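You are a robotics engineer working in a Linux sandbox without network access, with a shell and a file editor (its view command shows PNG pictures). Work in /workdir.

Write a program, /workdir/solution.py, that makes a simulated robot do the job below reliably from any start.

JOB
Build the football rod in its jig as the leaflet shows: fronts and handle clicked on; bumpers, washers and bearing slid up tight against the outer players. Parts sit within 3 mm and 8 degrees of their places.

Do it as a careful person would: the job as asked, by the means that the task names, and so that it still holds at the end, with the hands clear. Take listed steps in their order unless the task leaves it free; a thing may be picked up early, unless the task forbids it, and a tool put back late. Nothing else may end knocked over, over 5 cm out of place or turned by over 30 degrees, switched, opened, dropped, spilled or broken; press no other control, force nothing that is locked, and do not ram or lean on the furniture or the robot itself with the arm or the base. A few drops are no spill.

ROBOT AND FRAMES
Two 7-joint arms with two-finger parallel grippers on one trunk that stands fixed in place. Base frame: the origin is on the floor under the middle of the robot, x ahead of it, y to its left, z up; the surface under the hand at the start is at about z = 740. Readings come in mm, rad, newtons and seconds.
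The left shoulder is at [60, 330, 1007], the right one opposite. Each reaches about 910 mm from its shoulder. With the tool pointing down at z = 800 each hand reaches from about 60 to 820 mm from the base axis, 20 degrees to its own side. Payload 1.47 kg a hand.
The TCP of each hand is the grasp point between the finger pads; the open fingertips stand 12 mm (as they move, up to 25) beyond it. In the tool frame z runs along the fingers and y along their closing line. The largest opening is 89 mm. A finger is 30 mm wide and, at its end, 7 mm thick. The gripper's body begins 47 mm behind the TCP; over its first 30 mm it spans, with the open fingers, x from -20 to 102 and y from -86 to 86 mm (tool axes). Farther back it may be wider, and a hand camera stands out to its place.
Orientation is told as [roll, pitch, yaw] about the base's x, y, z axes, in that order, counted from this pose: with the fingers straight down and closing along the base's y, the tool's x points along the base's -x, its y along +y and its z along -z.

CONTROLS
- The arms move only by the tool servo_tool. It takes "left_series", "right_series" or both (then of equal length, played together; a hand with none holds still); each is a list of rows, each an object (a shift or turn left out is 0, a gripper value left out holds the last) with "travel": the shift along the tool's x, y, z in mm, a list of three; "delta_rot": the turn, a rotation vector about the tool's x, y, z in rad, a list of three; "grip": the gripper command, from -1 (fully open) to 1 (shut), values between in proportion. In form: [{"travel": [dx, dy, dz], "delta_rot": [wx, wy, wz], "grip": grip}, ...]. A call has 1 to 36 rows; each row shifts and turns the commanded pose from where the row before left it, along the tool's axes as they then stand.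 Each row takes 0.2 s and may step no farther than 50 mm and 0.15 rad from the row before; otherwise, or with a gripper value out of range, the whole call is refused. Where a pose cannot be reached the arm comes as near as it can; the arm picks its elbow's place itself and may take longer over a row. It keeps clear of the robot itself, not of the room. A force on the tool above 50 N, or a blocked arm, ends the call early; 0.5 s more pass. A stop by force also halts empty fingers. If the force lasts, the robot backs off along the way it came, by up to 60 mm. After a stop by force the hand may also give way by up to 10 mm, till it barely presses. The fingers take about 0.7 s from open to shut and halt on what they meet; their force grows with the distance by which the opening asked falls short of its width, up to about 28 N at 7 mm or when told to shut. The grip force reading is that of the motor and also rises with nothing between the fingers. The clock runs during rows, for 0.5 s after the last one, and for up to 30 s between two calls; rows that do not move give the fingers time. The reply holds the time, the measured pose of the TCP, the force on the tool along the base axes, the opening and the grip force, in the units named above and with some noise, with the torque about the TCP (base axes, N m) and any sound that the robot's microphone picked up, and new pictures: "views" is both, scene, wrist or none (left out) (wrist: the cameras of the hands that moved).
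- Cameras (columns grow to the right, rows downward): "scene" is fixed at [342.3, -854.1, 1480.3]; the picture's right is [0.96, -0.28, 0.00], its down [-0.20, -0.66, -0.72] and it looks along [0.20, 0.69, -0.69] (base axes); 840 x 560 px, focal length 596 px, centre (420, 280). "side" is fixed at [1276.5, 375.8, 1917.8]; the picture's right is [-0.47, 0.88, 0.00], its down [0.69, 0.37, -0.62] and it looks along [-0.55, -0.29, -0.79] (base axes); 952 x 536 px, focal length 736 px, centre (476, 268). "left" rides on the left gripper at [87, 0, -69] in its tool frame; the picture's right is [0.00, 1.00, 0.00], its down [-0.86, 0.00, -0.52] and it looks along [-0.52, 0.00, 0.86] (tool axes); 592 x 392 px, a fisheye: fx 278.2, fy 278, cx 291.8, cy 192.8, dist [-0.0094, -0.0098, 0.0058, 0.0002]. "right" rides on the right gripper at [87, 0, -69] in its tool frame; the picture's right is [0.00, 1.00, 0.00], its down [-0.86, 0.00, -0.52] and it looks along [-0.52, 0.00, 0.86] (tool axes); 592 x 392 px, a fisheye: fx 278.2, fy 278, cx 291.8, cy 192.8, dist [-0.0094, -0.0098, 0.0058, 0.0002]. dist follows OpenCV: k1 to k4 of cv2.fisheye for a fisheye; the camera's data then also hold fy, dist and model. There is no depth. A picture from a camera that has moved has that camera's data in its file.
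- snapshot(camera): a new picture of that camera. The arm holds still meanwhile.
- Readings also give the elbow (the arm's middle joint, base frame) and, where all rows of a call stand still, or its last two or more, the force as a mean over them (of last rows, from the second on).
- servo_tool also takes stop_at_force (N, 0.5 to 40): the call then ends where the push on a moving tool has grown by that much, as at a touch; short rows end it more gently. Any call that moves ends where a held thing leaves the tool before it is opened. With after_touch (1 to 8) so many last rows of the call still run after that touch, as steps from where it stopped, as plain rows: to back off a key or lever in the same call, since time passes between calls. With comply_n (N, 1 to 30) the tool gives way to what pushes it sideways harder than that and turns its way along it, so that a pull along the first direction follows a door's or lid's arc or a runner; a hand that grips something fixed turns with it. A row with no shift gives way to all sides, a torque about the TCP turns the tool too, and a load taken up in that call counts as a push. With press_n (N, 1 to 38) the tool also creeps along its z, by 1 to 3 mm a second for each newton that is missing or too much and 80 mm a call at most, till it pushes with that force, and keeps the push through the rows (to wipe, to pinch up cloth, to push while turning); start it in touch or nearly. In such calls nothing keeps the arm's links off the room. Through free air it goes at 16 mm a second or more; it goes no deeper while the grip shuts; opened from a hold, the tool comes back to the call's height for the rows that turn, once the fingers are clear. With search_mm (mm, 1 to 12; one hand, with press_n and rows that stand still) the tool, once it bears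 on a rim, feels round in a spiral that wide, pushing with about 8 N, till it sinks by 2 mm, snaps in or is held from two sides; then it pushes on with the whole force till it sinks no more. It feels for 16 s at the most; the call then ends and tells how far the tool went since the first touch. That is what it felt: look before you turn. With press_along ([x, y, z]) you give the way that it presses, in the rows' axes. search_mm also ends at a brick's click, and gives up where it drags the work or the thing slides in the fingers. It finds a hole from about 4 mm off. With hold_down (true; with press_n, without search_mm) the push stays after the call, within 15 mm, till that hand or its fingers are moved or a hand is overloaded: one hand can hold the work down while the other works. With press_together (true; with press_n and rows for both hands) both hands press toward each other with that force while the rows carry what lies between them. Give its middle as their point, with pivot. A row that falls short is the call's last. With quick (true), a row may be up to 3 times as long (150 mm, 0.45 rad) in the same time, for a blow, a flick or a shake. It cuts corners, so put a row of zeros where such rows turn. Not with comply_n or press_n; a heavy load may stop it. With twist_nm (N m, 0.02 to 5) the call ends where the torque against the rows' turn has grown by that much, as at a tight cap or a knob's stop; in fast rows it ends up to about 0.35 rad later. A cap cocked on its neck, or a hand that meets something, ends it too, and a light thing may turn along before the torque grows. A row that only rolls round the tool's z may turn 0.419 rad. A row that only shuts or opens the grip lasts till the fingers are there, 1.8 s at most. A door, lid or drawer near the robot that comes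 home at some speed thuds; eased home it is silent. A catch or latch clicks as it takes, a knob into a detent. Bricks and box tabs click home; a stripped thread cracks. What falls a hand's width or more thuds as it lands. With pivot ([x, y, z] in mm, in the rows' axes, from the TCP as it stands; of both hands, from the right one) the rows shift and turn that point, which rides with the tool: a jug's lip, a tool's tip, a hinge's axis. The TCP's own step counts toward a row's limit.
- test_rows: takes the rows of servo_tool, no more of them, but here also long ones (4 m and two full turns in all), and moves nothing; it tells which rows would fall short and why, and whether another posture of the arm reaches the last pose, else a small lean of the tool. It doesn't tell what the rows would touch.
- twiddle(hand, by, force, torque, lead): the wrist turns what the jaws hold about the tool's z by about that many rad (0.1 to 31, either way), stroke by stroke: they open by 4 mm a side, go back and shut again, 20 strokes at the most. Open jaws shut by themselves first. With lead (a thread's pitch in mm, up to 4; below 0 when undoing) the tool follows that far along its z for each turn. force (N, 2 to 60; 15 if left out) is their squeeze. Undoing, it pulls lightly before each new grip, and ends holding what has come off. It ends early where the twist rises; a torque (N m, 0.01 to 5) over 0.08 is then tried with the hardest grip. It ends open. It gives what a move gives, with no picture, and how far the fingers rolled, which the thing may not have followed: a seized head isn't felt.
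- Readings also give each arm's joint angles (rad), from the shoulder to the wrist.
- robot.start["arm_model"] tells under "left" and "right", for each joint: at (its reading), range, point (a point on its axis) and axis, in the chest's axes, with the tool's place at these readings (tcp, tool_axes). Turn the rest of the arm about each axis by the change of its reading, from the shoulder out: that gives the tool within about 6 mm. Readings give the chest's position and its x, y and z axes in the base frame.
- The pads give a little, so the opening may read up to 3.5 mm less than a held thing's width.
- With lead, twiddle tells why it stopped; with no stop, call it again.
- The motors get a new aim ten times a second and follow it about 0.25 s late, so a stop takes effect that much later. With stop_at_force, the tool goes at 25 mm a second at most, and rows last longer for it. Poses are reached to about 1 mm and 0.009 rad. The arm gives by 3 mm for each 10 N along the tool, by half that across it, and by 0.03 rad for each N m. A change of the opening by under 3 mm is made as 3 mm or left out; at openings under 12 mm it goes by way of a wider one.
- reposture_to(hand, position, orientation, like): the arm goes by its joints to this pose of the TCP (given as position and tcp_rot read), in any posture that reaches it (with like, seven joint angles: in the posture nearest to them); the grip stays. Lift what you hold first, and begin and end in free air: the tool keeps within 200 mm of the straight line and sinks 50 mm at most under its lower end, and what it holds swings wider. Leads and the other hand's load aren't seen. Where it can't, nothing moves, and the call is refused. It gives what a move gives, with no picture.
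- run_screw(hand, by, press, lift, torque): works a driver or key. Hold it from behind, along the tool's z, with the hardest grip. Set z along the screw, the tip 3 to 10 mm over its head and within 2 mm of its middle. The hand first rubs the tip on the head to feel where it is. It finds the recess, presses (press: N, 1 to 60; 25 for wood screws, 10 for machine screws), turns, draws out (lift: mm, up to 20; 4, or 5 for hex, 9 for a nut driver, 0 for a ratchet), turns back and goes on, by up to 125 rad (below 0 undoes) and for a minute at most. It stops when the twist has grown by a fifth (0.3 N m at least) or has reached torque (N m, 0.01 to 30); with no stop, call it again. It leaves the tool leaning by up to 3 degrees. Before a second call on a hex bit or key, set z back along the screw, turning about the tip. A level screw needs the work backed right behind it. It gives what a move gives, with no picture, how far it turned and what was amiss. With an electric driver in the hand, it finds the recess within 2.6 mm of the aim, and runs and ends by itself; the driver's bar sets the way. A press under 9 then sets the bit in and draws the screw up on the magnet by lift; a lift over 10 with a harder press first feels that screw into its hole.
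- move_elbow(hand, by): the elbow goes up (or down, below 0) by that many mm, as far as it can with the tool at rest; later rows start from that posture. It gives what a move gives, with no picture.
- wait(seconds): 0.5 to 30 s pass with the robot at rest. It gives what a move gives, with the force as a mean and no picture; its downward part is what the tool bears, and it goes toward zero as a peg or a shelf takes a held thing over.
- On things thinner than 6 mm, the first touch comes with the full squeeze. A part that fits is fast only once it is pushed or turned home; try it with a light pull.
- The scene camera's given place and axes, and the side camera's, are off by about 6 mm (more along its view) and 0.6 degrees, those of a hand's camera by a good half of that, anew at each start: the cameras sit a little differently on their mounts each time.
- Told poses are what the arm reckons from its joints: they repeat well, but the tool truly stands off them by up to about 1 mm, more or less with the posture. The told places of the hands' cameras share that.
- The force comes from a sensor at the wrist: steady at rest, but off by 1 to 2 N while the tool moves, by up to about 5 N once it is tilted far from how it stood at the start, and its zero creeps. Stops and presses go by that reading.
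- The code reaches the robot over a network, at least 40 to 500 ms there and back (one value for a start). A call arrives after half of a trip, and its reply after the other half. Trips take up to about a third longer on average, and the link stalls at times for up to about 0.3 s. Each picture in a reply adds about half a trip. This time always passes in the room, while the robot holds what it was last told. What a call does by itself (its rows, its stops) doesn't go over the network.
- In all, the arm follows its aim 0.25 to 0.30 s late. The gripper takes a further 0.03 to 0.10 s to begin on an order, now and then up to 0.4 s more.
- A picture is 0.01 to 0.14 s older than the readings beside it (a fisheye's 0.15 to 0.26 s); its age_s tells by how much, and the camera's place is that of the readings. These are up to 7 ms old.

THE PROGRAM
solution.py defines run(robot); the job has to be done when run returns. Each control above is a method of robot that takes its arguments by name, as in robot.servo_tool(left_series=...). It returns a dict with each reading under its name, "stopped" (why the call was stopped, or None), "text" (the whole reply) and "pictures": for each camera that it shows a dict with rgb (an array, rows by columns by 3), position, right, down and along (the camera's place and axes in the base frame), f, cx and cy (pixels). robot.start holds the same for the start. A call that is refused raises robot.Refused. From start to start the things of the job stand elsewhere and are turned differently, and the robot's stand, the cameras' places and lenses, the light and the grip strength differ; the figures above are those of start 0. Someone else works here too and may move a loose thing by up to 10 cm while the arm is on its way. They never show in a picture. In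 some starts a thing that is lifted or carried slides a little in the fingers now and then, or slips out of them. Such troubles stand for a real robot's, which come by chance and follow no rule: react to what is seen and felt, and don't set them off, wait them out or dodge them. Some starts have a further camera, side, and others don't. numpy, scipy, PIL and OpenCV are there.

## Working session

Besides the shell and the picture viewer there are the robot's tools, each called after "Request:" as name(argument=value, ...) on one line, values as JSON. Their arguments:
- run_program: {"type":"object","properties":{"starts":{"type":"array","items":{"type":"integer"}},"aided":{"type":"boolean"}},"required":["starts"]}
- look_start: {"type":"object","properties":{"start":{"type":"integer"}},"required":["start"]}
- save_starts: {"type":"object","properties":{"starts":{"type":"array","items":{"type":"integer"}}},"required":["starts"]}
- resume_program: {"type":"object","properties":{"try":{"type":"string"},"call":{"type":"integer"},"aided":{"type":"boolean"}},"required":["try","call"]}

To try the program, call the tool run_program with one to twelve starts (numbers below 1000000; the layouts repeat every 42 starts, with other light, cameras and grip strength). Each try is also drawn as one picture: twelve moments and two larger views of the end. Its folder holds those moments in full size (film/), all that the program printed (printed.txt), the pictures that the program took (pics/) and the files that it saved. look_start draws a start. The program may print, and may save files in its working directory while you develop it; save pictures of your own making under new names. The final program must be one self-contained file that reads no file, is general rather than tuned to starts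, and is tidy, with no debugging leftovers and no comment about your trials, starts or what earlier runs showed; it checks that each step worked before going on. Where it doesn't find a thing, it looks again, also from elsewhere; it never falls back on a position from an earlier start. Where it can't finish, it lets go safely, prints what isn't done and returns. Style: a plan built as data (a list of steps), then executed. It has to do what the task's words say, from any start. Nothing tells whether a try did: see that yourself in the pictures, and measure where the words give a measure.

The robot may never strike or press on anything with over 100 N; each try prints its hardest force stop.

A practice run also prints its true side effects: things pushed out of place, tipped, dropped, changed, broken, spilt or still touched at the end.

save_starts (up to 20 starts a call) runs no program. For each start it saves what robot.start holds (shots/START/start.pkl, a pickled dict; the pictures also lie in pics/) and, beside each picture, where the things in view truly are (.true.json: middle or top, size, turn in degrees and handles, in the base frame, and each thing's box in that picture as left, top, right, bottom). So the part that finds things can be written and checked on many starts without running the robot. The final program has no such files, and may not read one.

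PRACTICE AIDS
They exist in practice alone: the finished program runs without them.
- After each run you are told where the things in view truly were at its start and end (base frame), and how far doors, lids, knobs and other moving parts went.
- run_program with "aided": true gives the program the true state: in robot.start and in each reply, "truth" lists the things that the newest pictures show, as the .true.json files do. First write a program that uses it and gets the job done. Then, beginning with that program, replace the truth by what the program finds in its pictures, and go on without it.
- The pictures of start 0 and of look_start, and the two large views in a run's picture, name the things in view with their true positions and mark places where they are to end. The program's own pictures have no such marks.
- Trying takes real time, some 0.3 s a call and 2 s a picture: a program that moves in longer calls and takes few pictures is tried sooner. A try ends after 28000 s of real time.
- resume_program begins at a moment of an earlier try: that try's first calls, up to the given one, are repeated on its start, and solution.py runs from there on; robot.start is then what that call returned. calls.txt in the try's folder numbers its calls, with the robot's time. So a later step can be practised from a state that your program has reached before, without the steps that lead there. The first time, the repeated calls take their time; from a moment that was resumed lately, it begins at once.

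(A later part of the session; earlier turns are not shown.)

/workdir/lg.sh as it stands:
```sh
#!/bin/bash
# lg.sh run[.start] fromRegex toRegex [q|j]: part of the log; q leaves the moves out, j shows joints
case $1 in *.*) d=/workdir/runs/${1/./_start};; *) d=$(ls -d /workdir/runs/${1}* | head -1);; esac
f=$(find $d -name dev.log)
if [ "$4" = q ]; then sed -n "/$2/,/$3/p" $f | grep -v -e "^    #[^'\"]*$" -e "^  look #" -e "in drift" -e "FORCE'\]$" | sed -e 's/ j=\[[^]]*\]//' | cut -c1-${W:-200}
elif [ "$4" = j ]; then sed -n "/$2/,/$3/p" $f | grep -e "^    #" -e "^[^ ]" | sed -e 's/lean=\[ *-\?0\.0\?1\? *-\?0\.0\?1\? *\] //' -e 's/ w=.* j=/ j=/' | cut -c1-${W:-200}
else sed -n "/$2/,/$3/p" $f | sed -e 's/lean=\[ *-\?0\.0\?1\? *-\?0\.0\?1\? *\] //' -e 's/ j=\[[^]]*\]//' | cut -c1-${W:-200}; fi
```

Request:
run_program(starts=[85,90,92,93,126,129,131,133,137,139,143,145])

```text
start 85: the program ran to its end; ended at 782 s after 452 calls; force stops 0; side effects: none; picture: runs/033_start85/film.png
truly, at the start (base frame, mm): player back middle [659.0, -424.0, 747.0], turned 19.0 degrees; player back middle [516.0, -483.0, 747.0], turned 46.0 degrees; player back middle [472.0, -366.0, 747.0], turned -111.0 degrees; football rod middle [739.0, -96.0, 772.0], turned 179.0 degrees; rod washer middle [645.0, 147.0, 764.0], turned -179.0 degrees; rod bumper middle [646.0, 97.0, 763.0], turned -179.0 degrees; rod bumper middle [647.0, 32.0, 763.0], turned -179.0 degrees; rod washer middle [648.0, -18.0, 764.0], turned -179.0 degrees; rod bearing middle [649.0, -73.0, 767.0], turned -179.0 degrees; player front middle [628.0, 291.0, 747.0], turned 156.0 degrees; player front middle [414.0, 258.0, 747.0], turned -20.0 degrees; player front middle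 [592.0, 469.0, 747.0], turned -20.0 degrees; rod handle middle [651.0, -188.0, 764.0], turned -179.0 degrees; fittings rack middle [648.0, -43.0, 749.0], turned -89.0 degrees
truly, at the end (base frame, mm): player back middle [532.0, -200.0, 789.0], turned -90.0 degrees; player back middle [532.0, -14.0, 789.0], turned -90.0 degrees; player back middle [532.0, 170.0, 789.0], turned -90.0 degrees; football rod middle [546.0, -125.0, 796.0], turned 0.0 degrees; rod washer middle [545.0, 214.0, 795.0], turned 1.0 degrees; rod bumper middle [545.0, 199.0, 795.0], turned 1.0 degrees; rod bumper middle [547.0, -230.0, 795.0], turned 1.0 degrees; rod washer middle [546.0, -245.0, 795.0], turned 180.0 degrees; rod bearing middle [546.0, -263.0, 795.0], turned -180.0 degrees; player front middle [532.0, 170.0, 803.0], turned -90.0 degrees; player front middle [532.0, -201.0, 803.0], turned -88.0 degrees; player front middle [532.0, -15.0, 803.0], turned -90.0 degrees; rod handle middle [547.0, -490.0, 795.0], turned 179.0 degrees
#452 The football rod is built.

start 90: the program ran to its end; ended at 954 s after 494 calls; force stops 0; side effects: none; picture: runs/033_start90/film.png
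truly, at the start (base frame, mm): player back middle [557.0, -214.0, 747.0], turned -78.0 degrees; player back middle [467.0, -299.0, 747.0], turned -99.0 degrees; player back middle [541.0, -422.0, 747.0], turned 98.0 degrees; football rod middle [788.0, 36.0, 772.0], turned 179.0 degrees; rod washer middle [681.0, 156.0, 764.0], turned -180.0 degrees; rod bumper middle [682.0, 106.0, 763.0], turned -179.0 degrees; rod bumper middle [682.0, 41.0, 763.0], turned -180.0 degrees; rod washer middle [683.0, -9.0, 764.0], turned -179.0 degrees; rod bearing middle [683.0, -64.0, 767.0], turned -179.0 degrees; player front middle [705.0, 262.0, 747.0], turned -12.0 degrees; player front middle [491.0, 411.0, 747.0], turned 105.0 degrees; player front middle [712.0, 438.0, 747.0], turned 14.0 degrees; rod handle middle [684.0, -179.0, 764.0], turned -179.0 degrees; fittings rack middle [682.0, -34.0, 749.0], turned -89.0 degrees
truly, at the end (base frame, mm): player back middle [582.0, -150.0, 789.0], turned -90.0 degrees; player back middle [582.0, 220.0, 789.0], turned -90.0 degrees; player back middle [582.0, 35.0, 789.0], turned -90.0 degrees; football rod middle [596.0, -75.0, 796.0], turned 180.0 degrees; rod washer middle [595.0, 264.0, 795.0], turned -180.0 degrees; rod bumper middle [596.0, 249.0, 795.0], turned 180.0 degrees; rod bumper middle [596.0, -180.0, 795.0], turned 2.0 degrees; rod washer middle [596.0, -194.0, 795.0], turned 176.0 degrees; rod bearing middle [595.0, -213.0, 796.0], turned 177.0 degrees; player front middle [582.0, -150.0, 803.0], turned -91.0 degrees; player front middle [582.0, 220.0, 803.0], turned -90.0 degrees; player front middle [582.0, 35.0, 803.0], turned -89.0 degrees; rod handle middle [596.0, -440.0, 795.0], turned 180.0 degrees
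#494 The football rod is built.

start 92: the program ran to its end; ended at 939 s after 452 calls; force stops 0; side effects: none; picture: runs/033_start92/film.png
truly, at the start (base frame, mm): player back middle [382.0, -229.0, 747.0], turned -171.0 degrees; player back middle [586.0, -288.0, 747.0], turned -99.0 degrees; player back middle [530.0, -425.0, 747.0], turned 29.0 degrees; football rod middle [739.0, 52.0, 772.0], turned 180.0 degrees; rod washer middle [640.0, 223.0, 764.0], turned -175.0 degrees; rod bumper middle [645.0, 173.0, 763.0], turned -175.0 degrees; rod bumper middle [651.0, 108.0, 763.0], turned -175.0 degrees; rod washer middle [655.0, 58.0, 764.0], turned -175.0 degrees; rod bearing middle [661.0, 4.0, 767.0], turned -175.0 degrees; player front middle [360.0, 203.0, 747.0], turned 141.0 degrees; player front middle [609.0, 391.0, 747.0], turned 31.0 degrees; player front middle [469.0, 520.0, 747.0], turned 28.0 degrees; rod handle middle [671.0, -111.0, 764.0], turned -175.0 degrees; fittings rack middle [656.0, 33.0, 749.0], turned -85.0 degrees
truly, at the end (base frame, mm): player back middle [532.0, 270.0, 789.0], turned -90.0 degrees; player back middle [532.0, -100.0, 789.0], turned -90.0 degrees; player back middle [532.0, 85.0, 789.0], turned -90.0 degrees; football rod middle [546.0, -25.0, 796.0], turned 0.0 degrees; rod washer middle [546.0, 314.0, 795.0], turned -2.0 degrees; rod bumper middle [546.0, 299.0, 795.0], turned 0.0 degrees; rod bumper middle [546.0, -130.0, 795.0], turned 180.0 degrees; rod washer middle [546.0, -145.0, 795.0], turned 180.0 degrees; rod bearing middle [546.0, -163.0, 795.0], turned 180.0 degrees; player front middle [532.0, -100.0, 803.0], turned -90.0 degrees; player front middle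 [532.0, 270.0, 803.0], turned -90.0 degrees; player front middle [532.0, 85.0, 803.0], turned -89.0 degrees; rod handle middle [546.0, -390.0, 795.0], turned 179.0 degrees
#159 the front is not where it was
#452 The football rod is built.

start 93: the program ran to its end; ended at 793 s after 463 calls; force stops 0; side effects: none; picture: runs/033_start93/film.png
truly, at the start (base frame, mm): player back middle [602.0, -198.0, 747.0], turned -93.0 degrees; player back middle [682.0, -310.0, 747.0], turned -119.0 degrees; player back middle [470.0, -325.0, 747.0], turned 71.0 degrees; football rod middle [793.0, 14.0, 772.0], turned -180.0 degrees; rod washer middle [710.0, 218.0, 764.0], turned -177.0 degrees; rod bumper middle [713.0, 168.0, 763.0], turned -177.0 degrees; rod bumper middle [716.0, 103.0, 763.0], turned -177.0 degrees; rod washer middle [719.0, 53.0, 764.0], turned -177.0 degrees; rod bearing middle [723.0, -2.0, 767.0], turned -177.0 degrees; player front middle [442.0, 377.0, 747.0], turned 144.0 degrees; player front middle [688.0, 367.0, 747.0], turned -179.0 degrees; player front middle [427.0, 516.0, 747.0], turned 79.0 degrees; rod handle middle [729.0, -117.0, 764.0], turned -177.0 degrees
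truly, at the end (base frame, mm): player back middle [582.0, 271.0, 789.0], turned -90.0 degrees; player back middle [582.0, -99.0, 789.0], turned -90.0 degrees; player back middle [582.0, 86.0, 789.0], turned -90.0 degrees; football rod middle [595.0, -24.0, 796.0], turned 1.0 degrees; rod washer middle [596.0, 315.0, 795.0], turned -180.0 degrees; rod bumper middle [596.0, 300.0, 795.0], turned -180.0 degrees; rod bumper middle [595.0, -129.0, 795.0], turned -180.0 degrees; rod washer middle [595.0, -144.0, 795.0], turned 1.0 degrees; rod bearing middle [595.0, -162.0, 795.0], turned -180.0 degrees; player front middle [582.0, -99.0, 803.0], turned -90.0 degrees; player front middle [582.0, 271.0, 803.0], turned -90.0 degrees; player front middle [582.0, 86.0, 803.0], turned -90.0 degrees; rod handle middle [595.0, -389.0, 795.0], turned 179.0 degrees
#85 the back is not where it was
#463 The football rod is built.

start 126: the program ran to its end; ended at 961 s after 544 calls; force stops 0; side effects: none; picture: runs/033_start126/film.png
truly, at the start (base frame, mm): player back middle [746.0, -385.0, 747.0], turned 106.0 degrees; player back middle [517.0, -341.0, 747.0], turned -123.0 degrees; player back middle [548.0, -515.0, 747.0], turned 50.0 degrees; football rod middle [740.0, -69.0, 772.0], turned -179.0 degrees; rod washer middle [640.0, 98.0, 764.0], turned -180.0 degrees; rod bumper middle [640.0, 48.0, 763.0], turned -180.0 degrees; rod bumper middle [640.0, -17.0, 763.0], turned -180.0 degrees; rod washer middle [640.0, -67.0, 764.0], turned -180.0 degrees; rod bearing middle [640.0, -122.0, 767.0], turned -180.0 degrees; player front middle [501.0, 346.0, 747.0], turned 167.0 degrees; player front middle [635.0, 266.0, 747.0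], turned -30.0 degrees; player front middle [636.0, 369.0, 747.0], turned 80.0 degrees; rod handle middle [640.0, -237.0, 764.0], turned -180.0 degrees; fittings rack middle [639.0, -92.0, 749.0], turned -90.0 degrees
truly, at the end (base frame, mm): player back middle [532.0, -199.0, 789.0], turned -90.0 degrees; player back middle [532.0, 171.0, 789.0], turned -90.0 degrees; player back middle [532.0, -14.0, 789.0], turned -90.0 degrees; football rod middle [546.0, -124.0, 796.0], turned -180.0 degrees; rod washer middle [548.0, -441.0, 795.0], turned -180.0 degrees; rod bumper middle [545.0, 200.0, 795.0], turned 180.0 degrees; rod bumper middle [547.0, -229.0, 795.0], turned -180.0 degrees; rod washer middle [545.0, 215.0, 795.0], turned 180.0 degrees; rod bearing middle [640.0, -122.0, 767.0], turned -180.0 degrees; player front middle [532.0, -200.0, 803.0], turned -89.0 degrees; player front middle [532.0, -15.0, 803.0], turned -89.0 degrees; player front middle [532.0, 171.0, 803.0], turned -90.0 degrees; rod handle middle [640.0, -237.0, 764.0], turned -180.0 degrees
truly, parts that move: air scrubber filter door turns from 0 (shut) to 110 (open) degrees: 0 at the start, 0 to 0 on the way, 0 at the end
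^^^^
ValueError: max() iterable argument is empty

#509 max() iterable argument is empty
#509 Traceback (most recent call last):
  File "solution.py", line 2167, in perform
    step.action(bench, *step.arguments)
    ~~~~~~~~~~~^^^^^^^^^^^^^^^^^^^^^^^^
  File "solution.py", line 2096, in fit_ring
    if gap_of(bench, thing, side) < allowed:
       ~~~~~~^^^^^^^^^^^^^^^^^^^^
  File "solution.py", line 2241, in g
    if r is not None or name!='plan_grasp': print(f"  {name}: {show(r,*a)}"+f" ({t:.0f}s)"*(t>1))
                                                               ~~~~^^^^^^
  File "solution.py", line 2246, in <lambda>
    _wrap('gap_of',lambda r,b,t,s:f"{r:.1f} best {max(_A[1:]):.2f} n={len(_A)-1} {_truth(t,t.pose)}")
                                                  ~~~^^^^^^^^
ValueError: max() iterable argument is empty

#525 max() iterable argument is empty
#525 Traceback (most recent call last):
  File "solution.py", line 2167, in perform
    step.action(bench, *step.arguments)
    ~~~~~~~~~~~^^^^^^^^^^^^^^^^^^^^^^^^
  File "solution.py", line 2096, in fit_ring
    if gap_of(bench, thing, side) < allowed:
       ~~~~~~^^^^^^^^^^^^^^^^^^^^
  File "solution.py", line 2241, in g
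    if r is not None or name!='plan_grasp': print(f"  {name}: {show(r,*a)}"+f" ({t:.0f}s)"*(t>1))
                                                               ~~~~^^^^^^
  File "solution.py", line 2246, in <lambda>
    _wrap('gap_of',lambda r,b,t,s:f"{r:.1f} best {max(_A[1:]):.2f} n={len(_A)-1} {_truth(t,t.pose)}")
                                                  ~~~^^^^^^^^
ValueError: max() iterable argument is empty

#541 max() iterable argument is empty
#541 Traceback (most recent call last):
  File "solution.py", line 2167, in perform
    step.action(bench, *step.arguments)
    ~~~~~~~~~~~^^^^^^^^^^^^^^^^^^^^^^^^
  File "solution.py", line 2096, in fit_ring
    if gap_of(bench, thing, side) < allowed:
       ~~~~~~^^^^^^^^^^^^^^^^^^^^
  File "solution.py", line 2241, in g
    if r is not None or name!='plan_grasp': print(f"  {name}: {show(r,*a)}"+f" ({t:.0f}s)"*(t>1))
                                                               ~~~~^^^^^^
  File "solution.py", line 2246, in <lambda>
    _wrap('gap_of',lambda r,b,t,s:f"{r:.1f} best {max(_A[1:]):.2f} n={len(_A)-1} {_truth(t,t.pose)}")
                                                  ~~~^^^^^^^^
ValueError: max() iterable argument is empty

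#544 slide the right washer on; slide the bearing on; click the handle on;

start 129: the program ran to its end; ended at 1134 s after 612 calls; force stops 1, the hardest at 52 N; side effects: none; picture: runs/033_start129/film.png
truly, at the start (base frame, mm): player back middle [431.0, -164.0, 747.0], turned 20.0 degrees; player back middle [695.0, -304.0, 747.0], turned -70.0 degrees; player back middle [326.0, -215.0, 747.0], turned -15.0 degrees; football rod middle [732.0, 43.0, 772.0], turned 179.0 degrees; rod washer middle [638.0, 186.0, 764.0], turned -175.0 degrees; rod bumper middle [642.0, 136.0, 763.0], turned -175.0 degrees; rod bumper middle [648.0, 71.0, 763.0], turned -175.0 degrees; rod washer middle [653.0, 21.0, 764.0], turned -175.0 degrees; rod bearing middle [658.0, -33.0, 767.0], turned -175.0 degrees; player front middle [369.0, 282.0, 747.0], turned -31.0 degrees; player front middle [628.0, 572.0, 747.0], turned -129.0 degrees; player front middle [623.0, 410.0, 747.0], turned 22.0 degrees; rod handle middle [667.0, -148.0, 764.0], turned -175.0 degrees; fittings rack middle [654.0, -4.0, 749.0], turned -85.0 degrees; rod rest middle [732.0, 43.0, 756.0], turned -91.0 degrees
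truly, at the end (base frame, mm): player back middle [532.0, 85.0, 789.0], turned -90.0 degrees; player back middle [532.0, -100.0, 789.0], turned -90.0 degrees; player back middle [532.0, 270.0, 789.0], turned -90.0 degrees; football rod middle [546.0, -26.0, 796.0], turned 180.0 degrees; rod washer middle [545.0, -340.0, 795.0], turned -180.0 degrees; rod bumper middle [546.0, 299.0, 795.0], turned 180.0 degrees; rod bumper middle [546.0, -131.0, 795.0], turned 180.0 degrees; rod washer middle [970.0, 343.0, 755.0], turned -176.0 degrees; rod bearing middle [658.0, -33.0, 767.0], turned -175.0 degrees; player front middle [532.0, -100.0, 803.0], turned -90.0 degrees; player front middle [532.0, 270.0, 803.0], turned -90.0 degrees; player front middle [532.0, 85.0, 803.0], turned -90.0 degrees; rod handle middle [667.0, -148.0, 764.0], turned -175.0 degrees
^^^^
ValueError: max() iterable argument is empty

#577 max() iterable argument is empty
#577 Traceback (most recent call last):
  File "solution.py", line 2167, in perform
    step.action(bench, *step.arguments)
    ~~~~~~~~~~~^^^^^^^^^^^^^^^^^^^^^^^^
  File "solution.py", line 2096, in fit_ring
    if gap_of(bench, thing, side) < allowed:
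       ~~~~~~^^^^^^^^^^^^^^^^^^^^
  File "solution.py", line 2241, in g
    if r is not None or name!='plan_grasp': print(f"  {name}: {show(r,*a)}"+f" ({t:.0f}s)"*(t>1))
                                                               ~~~~^^^^^^
  File "solution.py", line 2246, in <lambda>
    _wrap('gap_of',lambda r,b,t,s:f"{r:.1f} best {max(_A[1:]):.2f} n={len(_A)-1} {_truth(t,t.pose)}")
                                                  ~~~^^^^^^^^
ValueError: max() iterable argument is empty

#593 max() iterable argument is empty
#593 Traceback (most recent call last):
  File "solution.py", line 2167, in perform
    step.action(bench, *step.arguments)
    ~~~~~~~~~~~^^^^^^^^^^^^^^^^^^^^^^^^
  File "solution.py", line 2096, in fit_ring
    if gap_of(bench, thing, side) < allowed:
       ~~~~~~^^^^^^^^^^^^^^^^^^^^
  File "solution.py", line 2241, in g
    if r is not None or name!='plan_grasp': print(f"  {name}: {show(r,*a)}"+f" ({t:.0f}s)"*(t>1))
                                                               ~~~~^^^^^^
  File "solution.py", line 2246, in <lambda>
    _wrap('gap_of',lambda r,b,t,s:f"{r:.1f} best {max(_A[1:]):.2f} n={len(_A)-1} {_truth(t,t.pose)}")
                                                  ~~~^^^^^^^^
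ValueError: max() iterable argument is empty

#609 max() iterable argument is empty
#609 Traceback (most recent call last):
  File "solution.py", line 2167, in perform
    step.action(bench, *step.arguments)
    ~~~~~~~~~~~^^^^^^^^^^^^^^^^^^^^^^^^
  File "solution.py", line 2096, in fit_ring
    if gap_of(bench, thing, side) < allowed:
       ~~~~~~^^^^^^^^^^^^^^^^^^^^
  File "solution.py", line 2241, in g
    if r is not None or name!='plan_grasp': print(f"  {name}: {show(r,*a)}"+f" ({t:.0f}s)"*(t>1))
                                                               ~~~~^^^^^^
  File "solution.py", line 2246, in <lambda>
    _wrap('gap_of',lambda r,b,t,s:f"{r:.1f} best {max(_A[1:]):.2f} n={len(_A)-1} {_truth(t,t.pose)}")
                                                  ~~~^^^^^^^^
ValueError: max() iterable argument is empty

#612 slide the right washer on; slide the bearing on; click the handle on;

start 131: the program ran to its end; ended at 742 s after 420 calls; force stops 0; side effects: none; picture: runs/033_start131/film.png
truly, at the start (base frame, mm): player back middle [356.0, -245.0, 747.0], turned -96.0 degrees; player back middle [553.0, -354.0, 747.0], turned -64.0 degrees; player back middle [695.0, -392.0, 747.0], turned 1.0 degrees; football rod middle [747.0, -59.0, 772.0], turned 180.0 degrees; rod washer middle [685.0, 166.0, 764.0], turned 175.0 degrees; rod bumper middle [681.0, 116.0, 763.0], turned 175.0 degrees; rod bumper middle [676.0, 51.0, 763.0], turned 175.0 degrees; rod washer middle [672.0, 1.0, 764.0], turned 175.0 degrees; rod bearing middle [667.0, -54.0, 767.0], turned 175.0 degrees; player front middle [607.0, 457.0, 747.0], turned -66.0 degrees; player front middle [639.0, 290.0, 747.0], turned 116.0 degrees; player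 front middle [457.0, 415.0, 747.0], turned -12.0 degrees; rod handle middle [657.0, -168.0, 764.0], turned 175.0 degrees; fittings rack middle [668.0, -24.0, 749.0], turned -95.0 degrees
truly, at the end (base frame, mm): player back middle [532.0, 171.0, 789.0], turned -90.0 degrees; player back middle [532.0, -14.0, 789.0], turned -90.0 degrees; player back middle [533.0, -199.0, 789.0], turned -90.0 degrees; football rod middle [546.0, -124.0, 796.0], turned 0.0 degrees; rod washer middle [545.0, 215.0, 795.0], turned 178.0 degrees; rod bumper middle [545.0, 200.0, 795.0], turned 0.0 degrees; rod bumper middle [547.0, -229.0, 795.0], turned 1.0 degrees; rod washer middle [547.0, -244.0, 795.0], turned 180.0 degrees; rod bearing middle [547.0, -262.0, 795.0], turned 180.0 degrees; player front middle [532.0, -15.0, 803.0], turned -89.0 degrees; player front middle [532.0, 171.0, 803.0], turned -90.0 degrees; player front middle [533.0, -200.0, 803.0], turned -89.0 degrees; rod handle middle [548.0, -489.0, 795.0], turned 179.0 degrees
#420 The football rod is built.

start 133: the program ran to its end; ended at 858 s after 475 calls; force stops 0; side effects: none; picture: runs/033_start133/film.png
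truly, at the start (base frame, mm): player back middle [508.0, -319.0, 747.0], turned -84.0 degrees; player back middle [429.0, -205.0, 747.0], turned -164.0 degrees; player back middle [676.0, -397.0, 747.0], turned 3.0 degrees; football rod middle [792.0, -42.0, 772.0], turned 179.0 degrees; rod washer middle [686.0, 130.0, 764.0], turned -174.0 degrees; rod bumper middle [691.0, 80.0, 763.0], turned -174.0 degrees; rod bumper middle [699.0, 16.0, 763.0], turned -174.0 degrees; rod washer middle [704.0, -34.0, 764.0], turned -174.0 degrees; rod bearing middle [710.0, -88.0, 767.0], turned -174.0 degrees; player front middle [707.0, 311.0, 747.0], turned 159.0 degrees; player front middle [523.0, 327.0, 747.0], turned 108.0 degrees; player front middle [734.0, 455.0, 747.0], turned -141.0 degrees; rod handle middle [723.0, -203.0, 764.0], turned -174.0 degrees; fittings rack middle [706.0, -59.0, 749.0], turned -84.0 degrees
truly, at the end (base frame, mm): player back middle [582.0, -14.0, 789.0], turned -90.0 degrees; player back middle [582.0, 170.0, 789.0], turned -90.0 degrees; player back middle [582.0, -199.0, 789.0], turned -90.0 degrees; football rod middle [596.0, -125.0, 796.0], turned 0.0 degrees; rod washer middle [595.0, 215.0, 795.0], turned -179.0 degrees; rod bumper middle [596.0, 200.0, 795.0], turned 0.0 degrees; rod bumper middle [596.0, -229.0, 795.0], turned -180.0 degrees; rod washer middle [596.0, -243.0, 795.0], turned -180.0 degrees; rod bearing middle [597.0, -262.0, 795.0], turned 1.0 degrees; player front middle [582.0, -15.0, 803.0], turned -90.0 degrees; player front middle [582.0, -199.0, 803.0], turned -90.0 degrees; player front middle [582.0, 170.0, 803.0], turned -90.0 degrees; rod handle middle [597.0, -490.0, 795.0], turned 180.0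 degrees
#88 the back slipped out of the fingers
#144 the front slipped out of the fingers
#475 The football rod is built.

start 137: the program ran to its end; ended at 821 s after 470 calls; force stops 0; side effects: none; picture: runs/033_start137/film.png
truly, at the start (base frame, mm): player back middle [444.0, -352.0, 747.0], turned -140.0 degrees; player back middle [647.0, -390.0, 747.0], turned 131.0 degrees; player back middle [338.0, -140.0, 747.0], turned 46.0 degrees; football rod middle [724.0, -17.0, 772.0], turned -179.0 degrees; rod washer middle [655.0, 163.0, 764.0], turned -178.0 degrees; rod bumper middle [656.0, 113.0, 763.0], turned -178.0 degrees; rod bumper middle [658.0, 48.0, 763.0], turned -178.0 degrees; rod washer middle [659.0, -2.0, 764.0], turned -178.0 degrees; rod bearing middle [661.0, -57.0, 767.0], turned -178.0 degrees; player front middle [722.0, 274.0, 747.0], turned 94.0 degrees; player front middle [510.0, 367.0, 747.0], turned -134.0 degrees; player front middle [647.0, 419.0, 747.0], turned 69.0 degrees; rod handle middle [664.0, -172.0, 764.0], turned -178.0 degrees; fittings rack middle [659.0, -27.0, 749.0], turned -88.0 degrees; rod rest middle [723.0, -17.0, 756.0], turned -89.0 degrees
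truly, at the end (base frame, mm): player back middle [532.0, 36.0, 789.0], turned -90.0 degrees; player back middle [532.0, -149.0, 789.0], turned -90.0 degrees; player back middle [532.0, 221.0, 789.0], turned -90.0 degrees; football rod middle [546.0, -74.0, 796.0], turned 0.0 degrees; rod washer middle [545.0, 265.0, 795.0], turned -4.0 degrees; rod bumper middle [545.0, 250.0, 795.0], turned 1.0 degrees; rod bumper middle [547.0, -179.0, 795.0], turned 1.0 degrees; rod washer middle [546.0, -194.0, 795.0], turned -180.0 degrees; rod bearing middle [547.0, -212.0, 795.0], turned 179.0 degrees; player front middle [532.0, 221.0, 803.0], turned -90.0 degrees; player front middle [532.0, -149.0, 803.0], turned -90.0 degrees; player front middle [532.0, 35.0, 803.0], turned -89.0 degrees; rod handle middle [547.0, -439.0, 795.0], turned 178.0 degrees
#56 the back slipped out of the fingers
#145 the front slipped out of the fingers
#470 The football rod is built.

start 139: the program ran to its end; ended at 1026 s after 498 calls; force stops 0; side effects: none; picture: runs/033_start139/film.png
truly, at the start (base frame, mm): player back middle [459.0, -147.0, 747.0], turned -119.0 degrees; player back middle [659.0, -264.0, 747.0], turned 178.0 degrees; player back middle [576.0, -271.0, 747.0], turned -23.0 degrees; football rod middle [790.0, 100.0, 772.0], turned 179.0 degrees; rod washer middle [698.0, 219.0, 764.0], turned -178.0 degrees; rod bumper middle [699.0, 169.0, 763.0], turned -178.0 degrees; rod bumper middle [701.0, 104.0, 763.0], turned -178.0 degrees; rod washer middle [702.0, 54.0, 764.0], turned -178.0 degrees; rod bearing middle [704.0, -1.0, 767.0], turned -178.0 degrees; player front middle [612.0, 489.0, 747.0], turned 106.0 degrees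; player front middle [643.0, 581.0, 747.0], turned -118.0 degrees; player front middle [556.0, 382.0, 747.0], turned 57.0 degrees; rod handle middle [707.0, -116.0, 764.0], turned -178.0 degrees; fittings rack middle [702.0, 29.0, 749.0], turned -88.0 degrees
truly, at the end (base frame, mm): player back middle [581.0, 270.0, 789.0], turned -90.0 degrees; player back middle [582.0, -100.0, 789.0], turned -90.0 degrees; player back middle [582.0, 86.0, 789.0], turned -90.0 degrees; football rod middle [596.0, -25.0, 796.0], turned 180.0 degrees; rod washer middle [595.0, 314.0, 795.0], turned 179.0 degrees; rod bumper middle [595.0, 299.0, 795.0], turned 178.0 degrees; rod bumper middle [597.0, -130.0, 795.0], turned -180.0 degrees; rod washer middle [597.0, -144.0, 795.0], turned -179.0 degrees; rod bearing middle [597.0, -163.0, 796.0], turned -162.0 degrees; player front middle [581.0, 270.0, 803.0], turned -90.0 degrees; player front middle [582.0, 85.0, 803.0], turned -89.0 degrees; player front middle [582.0, -100.0, 803.0], turned -90.0 degrees; rod handle middle [597.0, -390.0, 795.0], turned 180.0 degrees
#498 The football rod is built.

start 143: the program ran to its end; ended at 838 s after 438 calls; force stops 0; side effects: none; picture: runs/033_start143/film.png
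truly, at the start (base frame, mm): player back middle [403.0, -158.0, 747.0], turned 46.0 degrees; player back middle [485.0, -330.0, 747.0], turned -81.0 degrees; player back middle [559.0, -512.0, 747.0], turned -46.0 degrees; football rod middle [733.0, -65.0, 772.0], turned -179.0 degrees; rod washer middle [673.0, 65.0, 764.0], turned 179.0 degrees; rod bumper middle [672.0, 15.0, 763.0], turned 179.0 degrees; rod bumper middle [670.0, -50.0, 763.0], turned 179.0 degrees; rod washer middle [669.0, -100.0, 764.0], turned 179.0 degrees; rod bearing middle [668.0, -155.0, 767.0], turned 179.0 degrees; player front middle [370.0, 184.0, 747.0], turned 21.0 degrees; player front middle [564.0, 381.0, 747.0], turned 12.0 degrees; player front middle [639.0, 245.0, 747.0], turned 12.0 degrees; rod handle middle [665.0, -270.0, 764.0], turned 179.0 degrees; fittings rack middle [668.0, -125.0, 749.0], turned -91.0 degrees; rod rest middle [732.0, -65.0, 756.0], turned -89.0 degrees
truly, at the end (base frame, mm): player back middle [532.0, 171.0, 789.0], turned -90.0 degrees; player back middle [532.0, -14.0, 789.0], turned -90.0 degrees; player back middle [533.0, -199.0, 789.0], turned -90.0 degrees; football rod middle [546.0, -124.0, 796.0], turned 0.0 degrees; rod washer middle [546.0, 215.0, 795.0], turned 0.0 degrees; rod bumper middle [546.0, 200.0, 795.0], turned 0.0 degrees; rod bumper middle [546.0, -229.0, 795.0], turned 180.0 degrees; rod washer middle [546.0, -244.0, 795.0], turned -180.0 degrees; rod bearing middle [547.0, -262.0, 795.0], turned 180.0 degrees; player front middle [533.0, -199.0, 803.0], turned -90.0 degrees; player front middle [532.0, -14.0, 803.0], turned -90.0 degrees; player front middle [532.0, 171.0, 803.0], turned -90.0 degrees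; rod handle middle [547.0, -489.0, 795.0], turned 1.0 degrees
#167 the front slipped out of the fingers
#438 The football rod is built.

start 145: the program ran to its end; ended at 990 s after 488 calls; force stops 0; side effects: none; picture: runs/033_start145/film.png
truly, at the start (base frame, mm): player back middle [678.0, -364.0, 747.0], turned -95.0 degrees; player back middle [680.0, -455.0, 747.0], turned 120.0 degrees; player back middle [535.0, -430.0, 747.0], turned 64.0 degrees; football rod middle [796.0, -40.0, 772.0], turned 180.0 degrees; rod washer middle [688.0, 151.0, 764.0], turned -178.0 degrees; rod bumper middle [690.0, 101.0, 763.0], turned -178.0 degrees; rod bumper middle [692.0, 36.0, 763.0], turned -178.0 degrees; rod washer middle [693.0, -14.0, 764.0], turned -178.0 degrees; rod bearing middle [695.0, -69.0, 767.0], turned -178.0 degrees; player front middle [537.0, 259.0, 747.0], turned 72.0 degrees; player front middle [511.0, 371.0, 747.0], turned -101.0 degrees; player front middle [674.0, 289.0, 747.0], turned 18.0 degrees; rod handle middle [699.0, -184.0, 764.0], turned -178.0 degrees
truly, at the end (base frame, mm): player back middle [582.0, -200.0, 789.0], turned -90.0 degrees; player back middle [582.0, -15.0, 789.0], turned -90.0 degrees; player back middle [582.0, 170.0, 789.0], turned -90.0 degrees; football rod middle [596.0, -125.0, 796.0], turned 0.0 degrees; rod washer middle [595.0, 214.0, 795.0], turned 0.0 degrees; rod bumper middle [596.0, 199.0, 795.0], turned -179.0 degrees; rod bumper middle [597.0, -230.0, 795.0], turned 1.0 degrees; rod washer middle [596.0, -245.0, 795.0], turned 180.0 degrees; rod bearing middle [597.0, -263.0, 796.0], turned 2.0 degrees; player front middle [582.0, 170.0, 803.0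], turned -90.0 degrees; player front middle [582.0, -200.0, 803.0], turned -89.0 degrees; player front middle [582.0, -15.0, 803.0], turned -89.0 degrees; rod handle middle [597.0, -490.0, 795.0], turned 179.0 degrees
#488 The football rod is built.
```

```bash
cd /workdir; W=185 ./lg.sh 033.126 "STEP 16" "STEP 17" | head -75
```

```text
STEP 16 slide the right washer on after call 348 t=618 cpu=64
  plan_grasp: right washer [654. 124.] cost 1.28 tool [  0. -20.   9.] [ 0.7 -0.   0. ] yaw -1.6 open 46.0
    #349 620s l n=3  p=[509.0 212.7 980.3] yaw=3.14 w=60.3 g=0.0 F=[0.6 -0.2 0.4] 
    #350 swing left p=[330. 480. 980.]
    #351 624s l n=1  p=[329.9 480.0 979.8] yaw=1.57 w=60.3 g=0.1 F=[0.5 -0.3 0.1] 
    #352 swing right p=[622.  12. 979.]
    #353 632s r n=6  p=[648.9 106.9 812.2] yaw=1.27 lean=[ 0.4  -0.11] w=46.1 g=0.0 F=[0.6 0.3 -0.5] 
  look #354 right by take/fetch w=46.1
  fit washer in refit a=0.72/50 d=[ 0.3 -2.9 -0. ] [-0.  -0.   0.6] at [654.2 120.9 748.7] 
  fit washer in refit a=0.73/52 d=[ 0.6 -1.6 -0. ] [ 0.   0.  -0.3] at [654.5 122.2 748.7] 
    #355 633s r n=1  p=[650.0 107.6 808.2] yaw=1.27 lean=[ 0.4  -0.11] w=46.1 g=0.1 F=[1.0 0.3 0.1] 
    #356 633s r n=1  p=[649.9 107.6 807.3] yaw=1.27 lean=[ 0.4  -0.11] w=46.1 g=0.1 F=[0.8 0.5 0.2] 
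    #357 636s r n=6 saf p=[655.1 122.8 770.7] yaw=1.27 lean=[ 0.4  -0.12] w=46.3 g=0.0 F=[0.2 0.0 -0.1] 
    #358 637s r n=1  p=[655.3 123.1 770.9] yaw=1.27 lean=[ 0.4  -0.12] w=31.2 g=28.3 F=[0.6 0.0 0.3] 
    #359 645s r n=36  p=[715.1 -229.6 807.5] yaw=1.27 lean=[ 0.4  -0.11] w=31.2 g=28.2 F=[0.6 0.5 -0.3] 
    #360 649s r n=36  p=[702.8 -447.3 790.3] yaw=1.27 lean=[ 0.4  -0.12] w=0.0 g=21.2 F=[0.5 0.5 0.4] ['stopped in row 18 (right hand): the held thing left the tool']
    #361 653s r n=19  p=[703.9 -447.8 915.6] yaw=-3.14 w=60.1 g=0.1 F=[-0.1 0.0 -0.4] 
  look #362 right by look_at/search w=60.1
  candidates: [[714.0, -454.0, 741.0], [719.0, -453.0, 753.0], [665.0, -413.0, 756.0]] (1s)
    #363 656s r n=3  p=[686.3 -454.1 833.3] yaw=-3.14 w=60.1 g=0.1 F=[0.3 -0.1 0.4] 
  look #364 right by look_at/examine w=60.1
    #365 660s r n=15  p=[713.5 -424.4 831.4] yaw=1.57 w=60.1 g=0.1 F=[0.4 0.4 0.3] 
  look #366 right by look_at/examine w=60.1
  fit rack in examine a=0.61/74 d=[0.8 0.6 0. ] [-0.  -0.  -0.1] at [640.4 -92.1 740. ] 
  fit rest in examine a=0.64/122 d=[ 1.  -0.2 -0. ] [0.  0.  0.5] at [739.8 -69.3 740. ] 
  examine: washer at [ 714.4 -453.9  742. ] x[1.   0.04 0.  ] y[ 0. -0. -1.]  (2s)
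slide the right washer on: the washer slipped out of the fingers
    #367 663s r n=4  p=[713.5 -424.4 979.8] yaw=1.57 w=60.1 g=0.1 F=[-0.2 -0.4 -0.7] 
    #368 swing right p=[ 330. -480.  980.]
    #369 669s r n=1  p=[330.6 -479.5 979.2] yaw=-1.57 w=60.1 g=0.1 F=[0.1 0.3 -0.1] 
    #370 swing left p=[509. 169. 980.]
    #371 673s l n=2  p=[509.4 170.8 905.2] yaw=-3.14 w=60.3 g=0.0 F=[0.7 -0.3 0.3] 
  look #372 left by look_at/keep_seated w=60.3
    #373 674s l n=2  p=[508.9 171.3 979.7] yaw=-3.14 w=60.3 g=0.0 F=[0.4 0.0 -0.1] 
    #374 swing left p=[330. 480. 980.]
    #375 679s l n=1  p=[330.0 480.0 980.1] yaw=1.57 w=60.3 g=0.0 F=[0.6 -0.1 0.4] 
    #376 swing right p=[ 510. -199.  980.]
    #377 683s r n=2  p=[510.3 -200.1 906.2] yaw=3.14 w=60.1 g=0.0 F=[0.2 0.2 -0.1] 
  look #378 right by look_at/keep_seated w=60.1
  fit jig in drift a=0.99/166 d=[-0.4  0.2  0.5] [ 0.   0.  -0.1] at [531.6 -14.7 740.4] 
  fit jig in drift a=0.98/167 d=[ 1.   0.3 -0. ] [-0.   0.  -0.1] at [533.  -14.7 740. ] 
  plan_grasp: right washer [ 714. -454.] cost 3.26 tool [  0. -26.  -4.] [ 1.3 -0.   0. ] yaw -1.6 open 46.0
    #379 685s r n=2  p=[509.3 -200.5 979.8] yaw=3.14 w=60.1 g=0.1 F=[-0.5 0.3 -0.4] 
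    #380 swing right p=[ 650. -416.  980.]
    #381 691s r n=5  p=[707.4 -449.7 811.7] yaw=-0.52 lean=[-0.13 -0.24] w=46.1 g=0.0 F=[0.3 0.2 -0.7] 
  look #382 right by take/fetch w=46.1
  fit washer in refit a=0.87/93 d=[-0.9  1.  -0.1] [0. 0. 0.] at [ 713.5 -452.9  742. ] 
  fit washer in refit a=0.90/93 d=[-0.9  1.  -0.1] [0. 0. 0.] at [ 713.5 -452.9  742. ] 
    #383 692s r n=1  p=[707.4 -450.0 806.6] yaw=-0.52 lean=[-0.13 -0.24] w=46.1 g=0.1 F=[0.2 0.0 0.0] 
    #384 694s r n=6 saf p=[717.8 -455.3 766.3] yaw=-0.52 lean=[-0.13 -0.24] w=46.1 g=0.0 F=[1.3 0.0 0.9] ['stopped in row 6 (right hand): FORCE']
    #385 696s r n=1  p=[717.7 -455.9 767.7] yaw=-0.52 lean=[-0.14 -0.24] w=31.6 g=27.7 F=[-0.9 0.5 3.0] 
    #386 698s r n=36  p=[712.6 -523.0 788.5] yaw=-0.52 lean=[-0.14 -0.24] w=0.0 g=22.5 F=[0.0 0.0 -0.3] ['stopped in row 8 (right hand): the held thing left the tool']
    #387 704s r n=24  p=[709.8 -519.6 915.4] yaw=3.14 w=60.1 g=0.1 F=[-0.1 0.6 0.3] 
  look #388 right by look_at/search w=60.1
  candidates: [[716.0, -476.0, 742.0], [567.0, -677.0, 742.0], [720.0, -478.0, 751.0]] (1s)
    #389 707s r n=3  p=[686.2 -474.8 832.5] yaw=3.14 w=60.1 g=0.0 F=[-0.1 0.2 -0.5] 
  look #390 right by look_at/examine w=60.1
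    #391 712s r n=15  p=[716.3 -446.8 833.6] yaw=1.57 w=60.1 g=0.1 F=[-0.1 -0.1 -0.2] 
  look #392 right by look_at/examine w=60.1
  fit rack in examine a=0.69/67 d=[-3.9  0.5  0. ] [-0.  -0.  -0.3] at [641.7 -92.2 740. ] 
  fit rest in examine a=0.52/102 d=[-3.4 -0.2 -0. ] [ 0.  -0.   0.2] at [741.4 -69.3 740. ] 
  examine: washer at [ 715.8 -476.2  742. ] x[ 1.   -0.02  0.  ] y[ 0. -0. -1.]  (2s)
slide the right washer on: the washer slipped out of the fingers
    #393 715s r n=4  p=[715.8 -446.2 980.0] yaw=1.57 w=60.1 g=0.0 F=[-0.1 -0.3 -1.0] 
    #394 swing right p=[ 330. -480.  980.]
    #395 721s r n=1  p=[329.9 -479.8 980.1] yaw=-1.57 w=60.1 g=0.0 F=[-0.3 0.1 -0.1] 
    #396 swing left p=[509. 170. 980.]
    #397 726s l n=2  p=[509.2 170.1 906.6] yaw=-3.14 w=60.3 g=0.1 F=[0.5 0.1 0.5] 
  look #398 left by look_at/keep_seated w=60.3
    #399 727s l n=2  p=[508.9 170.6 979.7] yaw=-3.14 w=60.3 g=0.0 F=[0.7 0.2 -0.3] 
    #400 swing left p=[329. 480. 980.]
    #401 731s l n=1  p=[330.3 479.5 980.2] yaw=1.57 w=60.3 g=0.1 F=[0.5 0.2 0.0] 
    #402 swing right p=[ 510. -200.  980.]
    #403 736s r n=2  p=[510.3 -199.8 905.9] yaw=-3.14 w=60.1 g=0.1 F=[-0.1 0.1 -0.3] 
  look #404 right by look_at/keep_seated w=60.1
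```

```bash
cd /workdir; cat lg.sh; grep -n "STEP\|^[a-zA-Z]" runs/033_start129/dev.log | grep -v "Traceback\|ValueError" | cut -c1-150 | head -60
```

```text
#!/bin/bash
# lg.sh run[.start] fromRegex toRegex [q|j]: part of the log; q leaves the moves out, j shows joints
case $1 in *.*) d=/workdir/runs/${1/./_start};; *) d=$(ls -d /workdir/runs/${1}* | head -1);; esac
f=$(find $d -name dev.log)
if [ "$4" = q ]; then sed -n "/$2/,/$3/p" $f | grep -v -e "^    #[^'\"]*$" -e "^  look #" -e "in drift" -e "FORCE'\]$" | sed -e 's/ j=\[[^]]*\]//' | cut -c1-${W:-200}
elif [ "$4" = j ]; then sed -n "/$2/,/$3/p" $f | grep -e "^    #" -e "^[^ ]" | sed -e 's/lean=\[ *-\?0\.0\?1\? *-\?0\.0\?1\? *\] //' -e 's/ w=.* j=/ j=/' | cut -c1-${W:-200}
else sed -n "/$2/,/$3/p" $f | sed -e 's/lean=\[ *-\?0\.0\?1\? *-\?0\.0\?1\? *\] //' -e 's/ j=\[[^]]*\]//' | cut -c1-${W:-200}; fi
1:STEP 0 find the jig after call 0 t=0 cpu=1
4:STEP 1 learn the left camera after call 0 t=0 cpu=4
17:STEP 2 learn the right camera after call 11 t=20 cpu=4
31:STEP 3 find the rack and the rod after call 23 t=42 cpu=5
42:STEP 4 find the backs after call 30 t=63 cpu=13
52:STEP 5 find the fronts after call 34 t=68 cpu=15
67:STEP 6 lay the left back in its nest after call 41 t=84 cpu=19
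95:STEP 7 lay the middle back in its nest after call 58 t=123 cpu=23
126:STEP 8 lay the right back in its nest after call 79 t=166 cpu=27
154:STEP 9 lay the rod over the pins after call 98 t=200 cpu=30
209:STEP 10 click the right front on after call 120 t=234 cpu=32
263:STEP 11 click the middle front on after call 163 t=305 cpu=37
302:STEP 12 click the left front on after call 192 t=369 cpu=51
343:STEP 13 slide the left bumper on after call 224 t=424 cpu=55
383:STEP 14 slide the right bumper on after call 253 t=475 cpu=58
428:STEP 15 slide the left washer on after call 288 t=547 cpu=60
525:slide the left washer on: the washer does not go over the rod's end
635:STEP 16 slide the right washer on after call 435 t=808 cpu=86
656:slide the right washer on: the fingers shut on 0 mm, not on the washer
699:slide the right washer on: max() iterable argument is empty
734:slide the right washer on: max() iterable argument is empty
769:slide the right washer on: max() iterable argument is empty
804:slide the right washer on: max() iterable argument is empty
839:slide the right washer on: max() iterable argument is empty
874:slide the right washer on: max() iterable argument is empty
909:slide the right washer on: max() iterable argument is empty
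944:slide the right washer on: max() iterable argument is empty
979:slide the right washer on: max() iterable argument is empty
998:Not done: slide the right washer on; slide the bearing on; click the handle on; see that the right side is still tight; see that the left side is 
```

```bash
cd /workdir; W=170 ./lg.sh 033.126 "#404" "max() it" | head -60
```

```text
  look #404 right by look_at/keep_seated w=60.1
  fit jig in drift a=0.99/163 d=[-0.3  0.1 -0.1] [ 0.  -0.  -0.1] at [531.7 -14.8 739.8] 
  fit jig in drift a=0.98/172 d=[ 0.9 -0.1 -0.1] [-0.   0.  -0.1] at [532.9 -15.1 739.9] 
  plan_grasp: right washer [ 716. -476.] cost 3.26 tool [  0. -26.  -4.] [ 1.3 -0.   0. ] yaw -1.6 open 46.0
    #405 738s r n=2  p=[509.6 -200.0 980.9] yaw=-3.14 w=60.1 g=0.1 F=[-0.2 0.0 -0.6] 
    #406 swing right p=[ 652. -439.  980.]
    #407 743s r n=5  p=[709.5 -472.3 812.9] yaw=-0.53 lean=[-0.14 -0.24] w=46.1 g=0.1 F=[0.2 0.5 -0.5] 
  look #408 right by take/fetch w=46.1
  fit washer in refit a=0.83/93 d=[-0.9  0.4 -0.1] [ 0.   0.  -0.1] at [ 714.9 -475.9  742. ] 
  fit washer in refit a=0.83/93 d=[-0.9  0.4 -0.1] [ 0.   0.  -0.1] at [ 715.  -475.8  742. ] 
    #409 744s r n=1  p=[709.7 -473.5 806.5] yaw=-0.53 lean=[-0.14 -0.24] w=46.1 g=0.1 F=[0.5 0.2 0.0] 
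    #410 745s r n=1  p=[708.8 -472.5 806.2] yaw=-0.53 lean=[-0.14 -0.24] w=46.1 g=0.1 F=[0.2 0.3 -0.2] 
    #411 746s r n=1  p=[709.0 -472.8 807.3] yaw=-0.53 lean=[-0.14 -0.24] w=46.1 g=0.1 F=[0.1 0.2 -0.2] 
    #412 748s r n=6 saf p=[719.7 -478.5 766.2] yaw=-0.53 lean=[-0.14 -0.24] w=46.1 g=0.0 F=[0.1 0.4 0.0] ['stopped in row 6 (right hand): FORCE']
    #413 750s r n=1  p=[719.9 -478.5 767.7] yaw=-0.53 lean=[-0.14 -0.24] w=31.2 g=27.7 F=[-1.0 0.0 2.8] 
    #414 758s r n=36  p=[460.4 -539.9 794.3] yaw=-0.95 lean=[ 0.45 -0.13] w=31.2 g=28.3 F=[1.0 1.2 -0.2] 
    #415 762s r n=18  p=[546.9 -545.4 790.6] yaw=-1.56 lean=[1.29 0.01] w=31.2 g=27.9 F=[0.5 -0.1 -0.4] 
  look #416 right by look_at_load/g w=31.2
  look_at_load: [0.84 0.86 0.86] in tool [11.7  0.1 23.2] washer at [ 546.8 -519.9  795.5] x[1.   0.01 0.  ] y[-0.01  1.   -0.  ]  (1s)
  fit rod in fit_rod a=0.95/149 d=[ 0.7 -0.5 -0.2] [-0. -0. -0.] at [ 546.7 -125.9  795.7] 
  fit rod in fit_rod a=0.95/148 d=[ 0.7 -0.5 -0.2] [-0. -0. -0.] at [ 546.7 -125.9  795.7] 
    #417 764s r n=1  p=[546.8 -528.1 791.9] yaw=-1.57 lean=[1.29 0.01] w=31.2 g=27.6 F=[0.8 0.0 -0.5] 
    #418 765s r n=1  p=[546.7 -527.2 790.7] yaw=-1.57 lean=[1.29 0.  ] w=31.2 g=27.9 F=[1.3 0.1 -0.5] 
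    #419 766s r n=1  p=[548.1 -527.7 790.7] yaw=-1.57 lean=[1.29 0.  ] w=31.2 g=27.3 F=[1.0 0.0 -0.3] 
    #420 766s r n=1  p=[546.7 -527.4 790.9] yaw=-1.57 lean=[1.29 0.  ] w=31.2 g=27.7 F=[1.0 0.2 -0.5] 
    #421 768s r n=7 saf p=[546.6 -514.6 790.1] yaw=-1.57 lean=[1.29 0.  ] w=31.2 g=28.1 F=[1.0 0.4 -1.3] 
    #422 770s r n=2  p=[547.3 -512.2 790.4] yaw=-1.57 lean=[1.29 0.01] w=31.2 g=28.2 F=[1.1 -0.1 -1.8] 
    #423 771s r n=3 saf p=[547.5 -505.8 790.3] yaw=-1.57 lean=[1.29 0.01] w=31.2 g=27.9 F=[1.1 -0.2 -0.8] 
    #424 773s r n=8 saf p=[547.6 -490.8 791.1] yaw=-1.57 lean=[1.3 0. ] w=31.2 g=27.4 F=[1.0 -0.5 -2.5] 
    #425 775s r n=8 saf p=[547.3 -466.5 790.1] yaw=-1.57 lean=[1.3 0. ] w=31.2 g=27.9 F=[1.1 0.3 -1.3] 
    #426 776s r n=1  p=[547.9 -467.0 790.0] yaw=-1.57 lean=[1.3 0. ] w=40.0 g=0.0 F=[0.8 0.2 -0.3] 
    #427 777s r n=3  p=[547.2 -510.4 802.2] yaw=-1.57 lean=[1.3 0. ] w=40.0 g=0.0 F=[0.4 0.4 -0.4] 
    #428 782s r n=22  p=[511.0 -440.7 868.0] yaw=3.14 w=60.1 g=0.1 F=[0.0 0.1 -0.6] 
  look #429 right by look_at/gap_of w=60.1
  fit jig in drift a=0.93/27 d=[ 0.3  0.1 -0. ] [0. 0. 0.] at [532.3 -14.9 739.9] 
slide the right washer on: max() iterable argument is empty
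```

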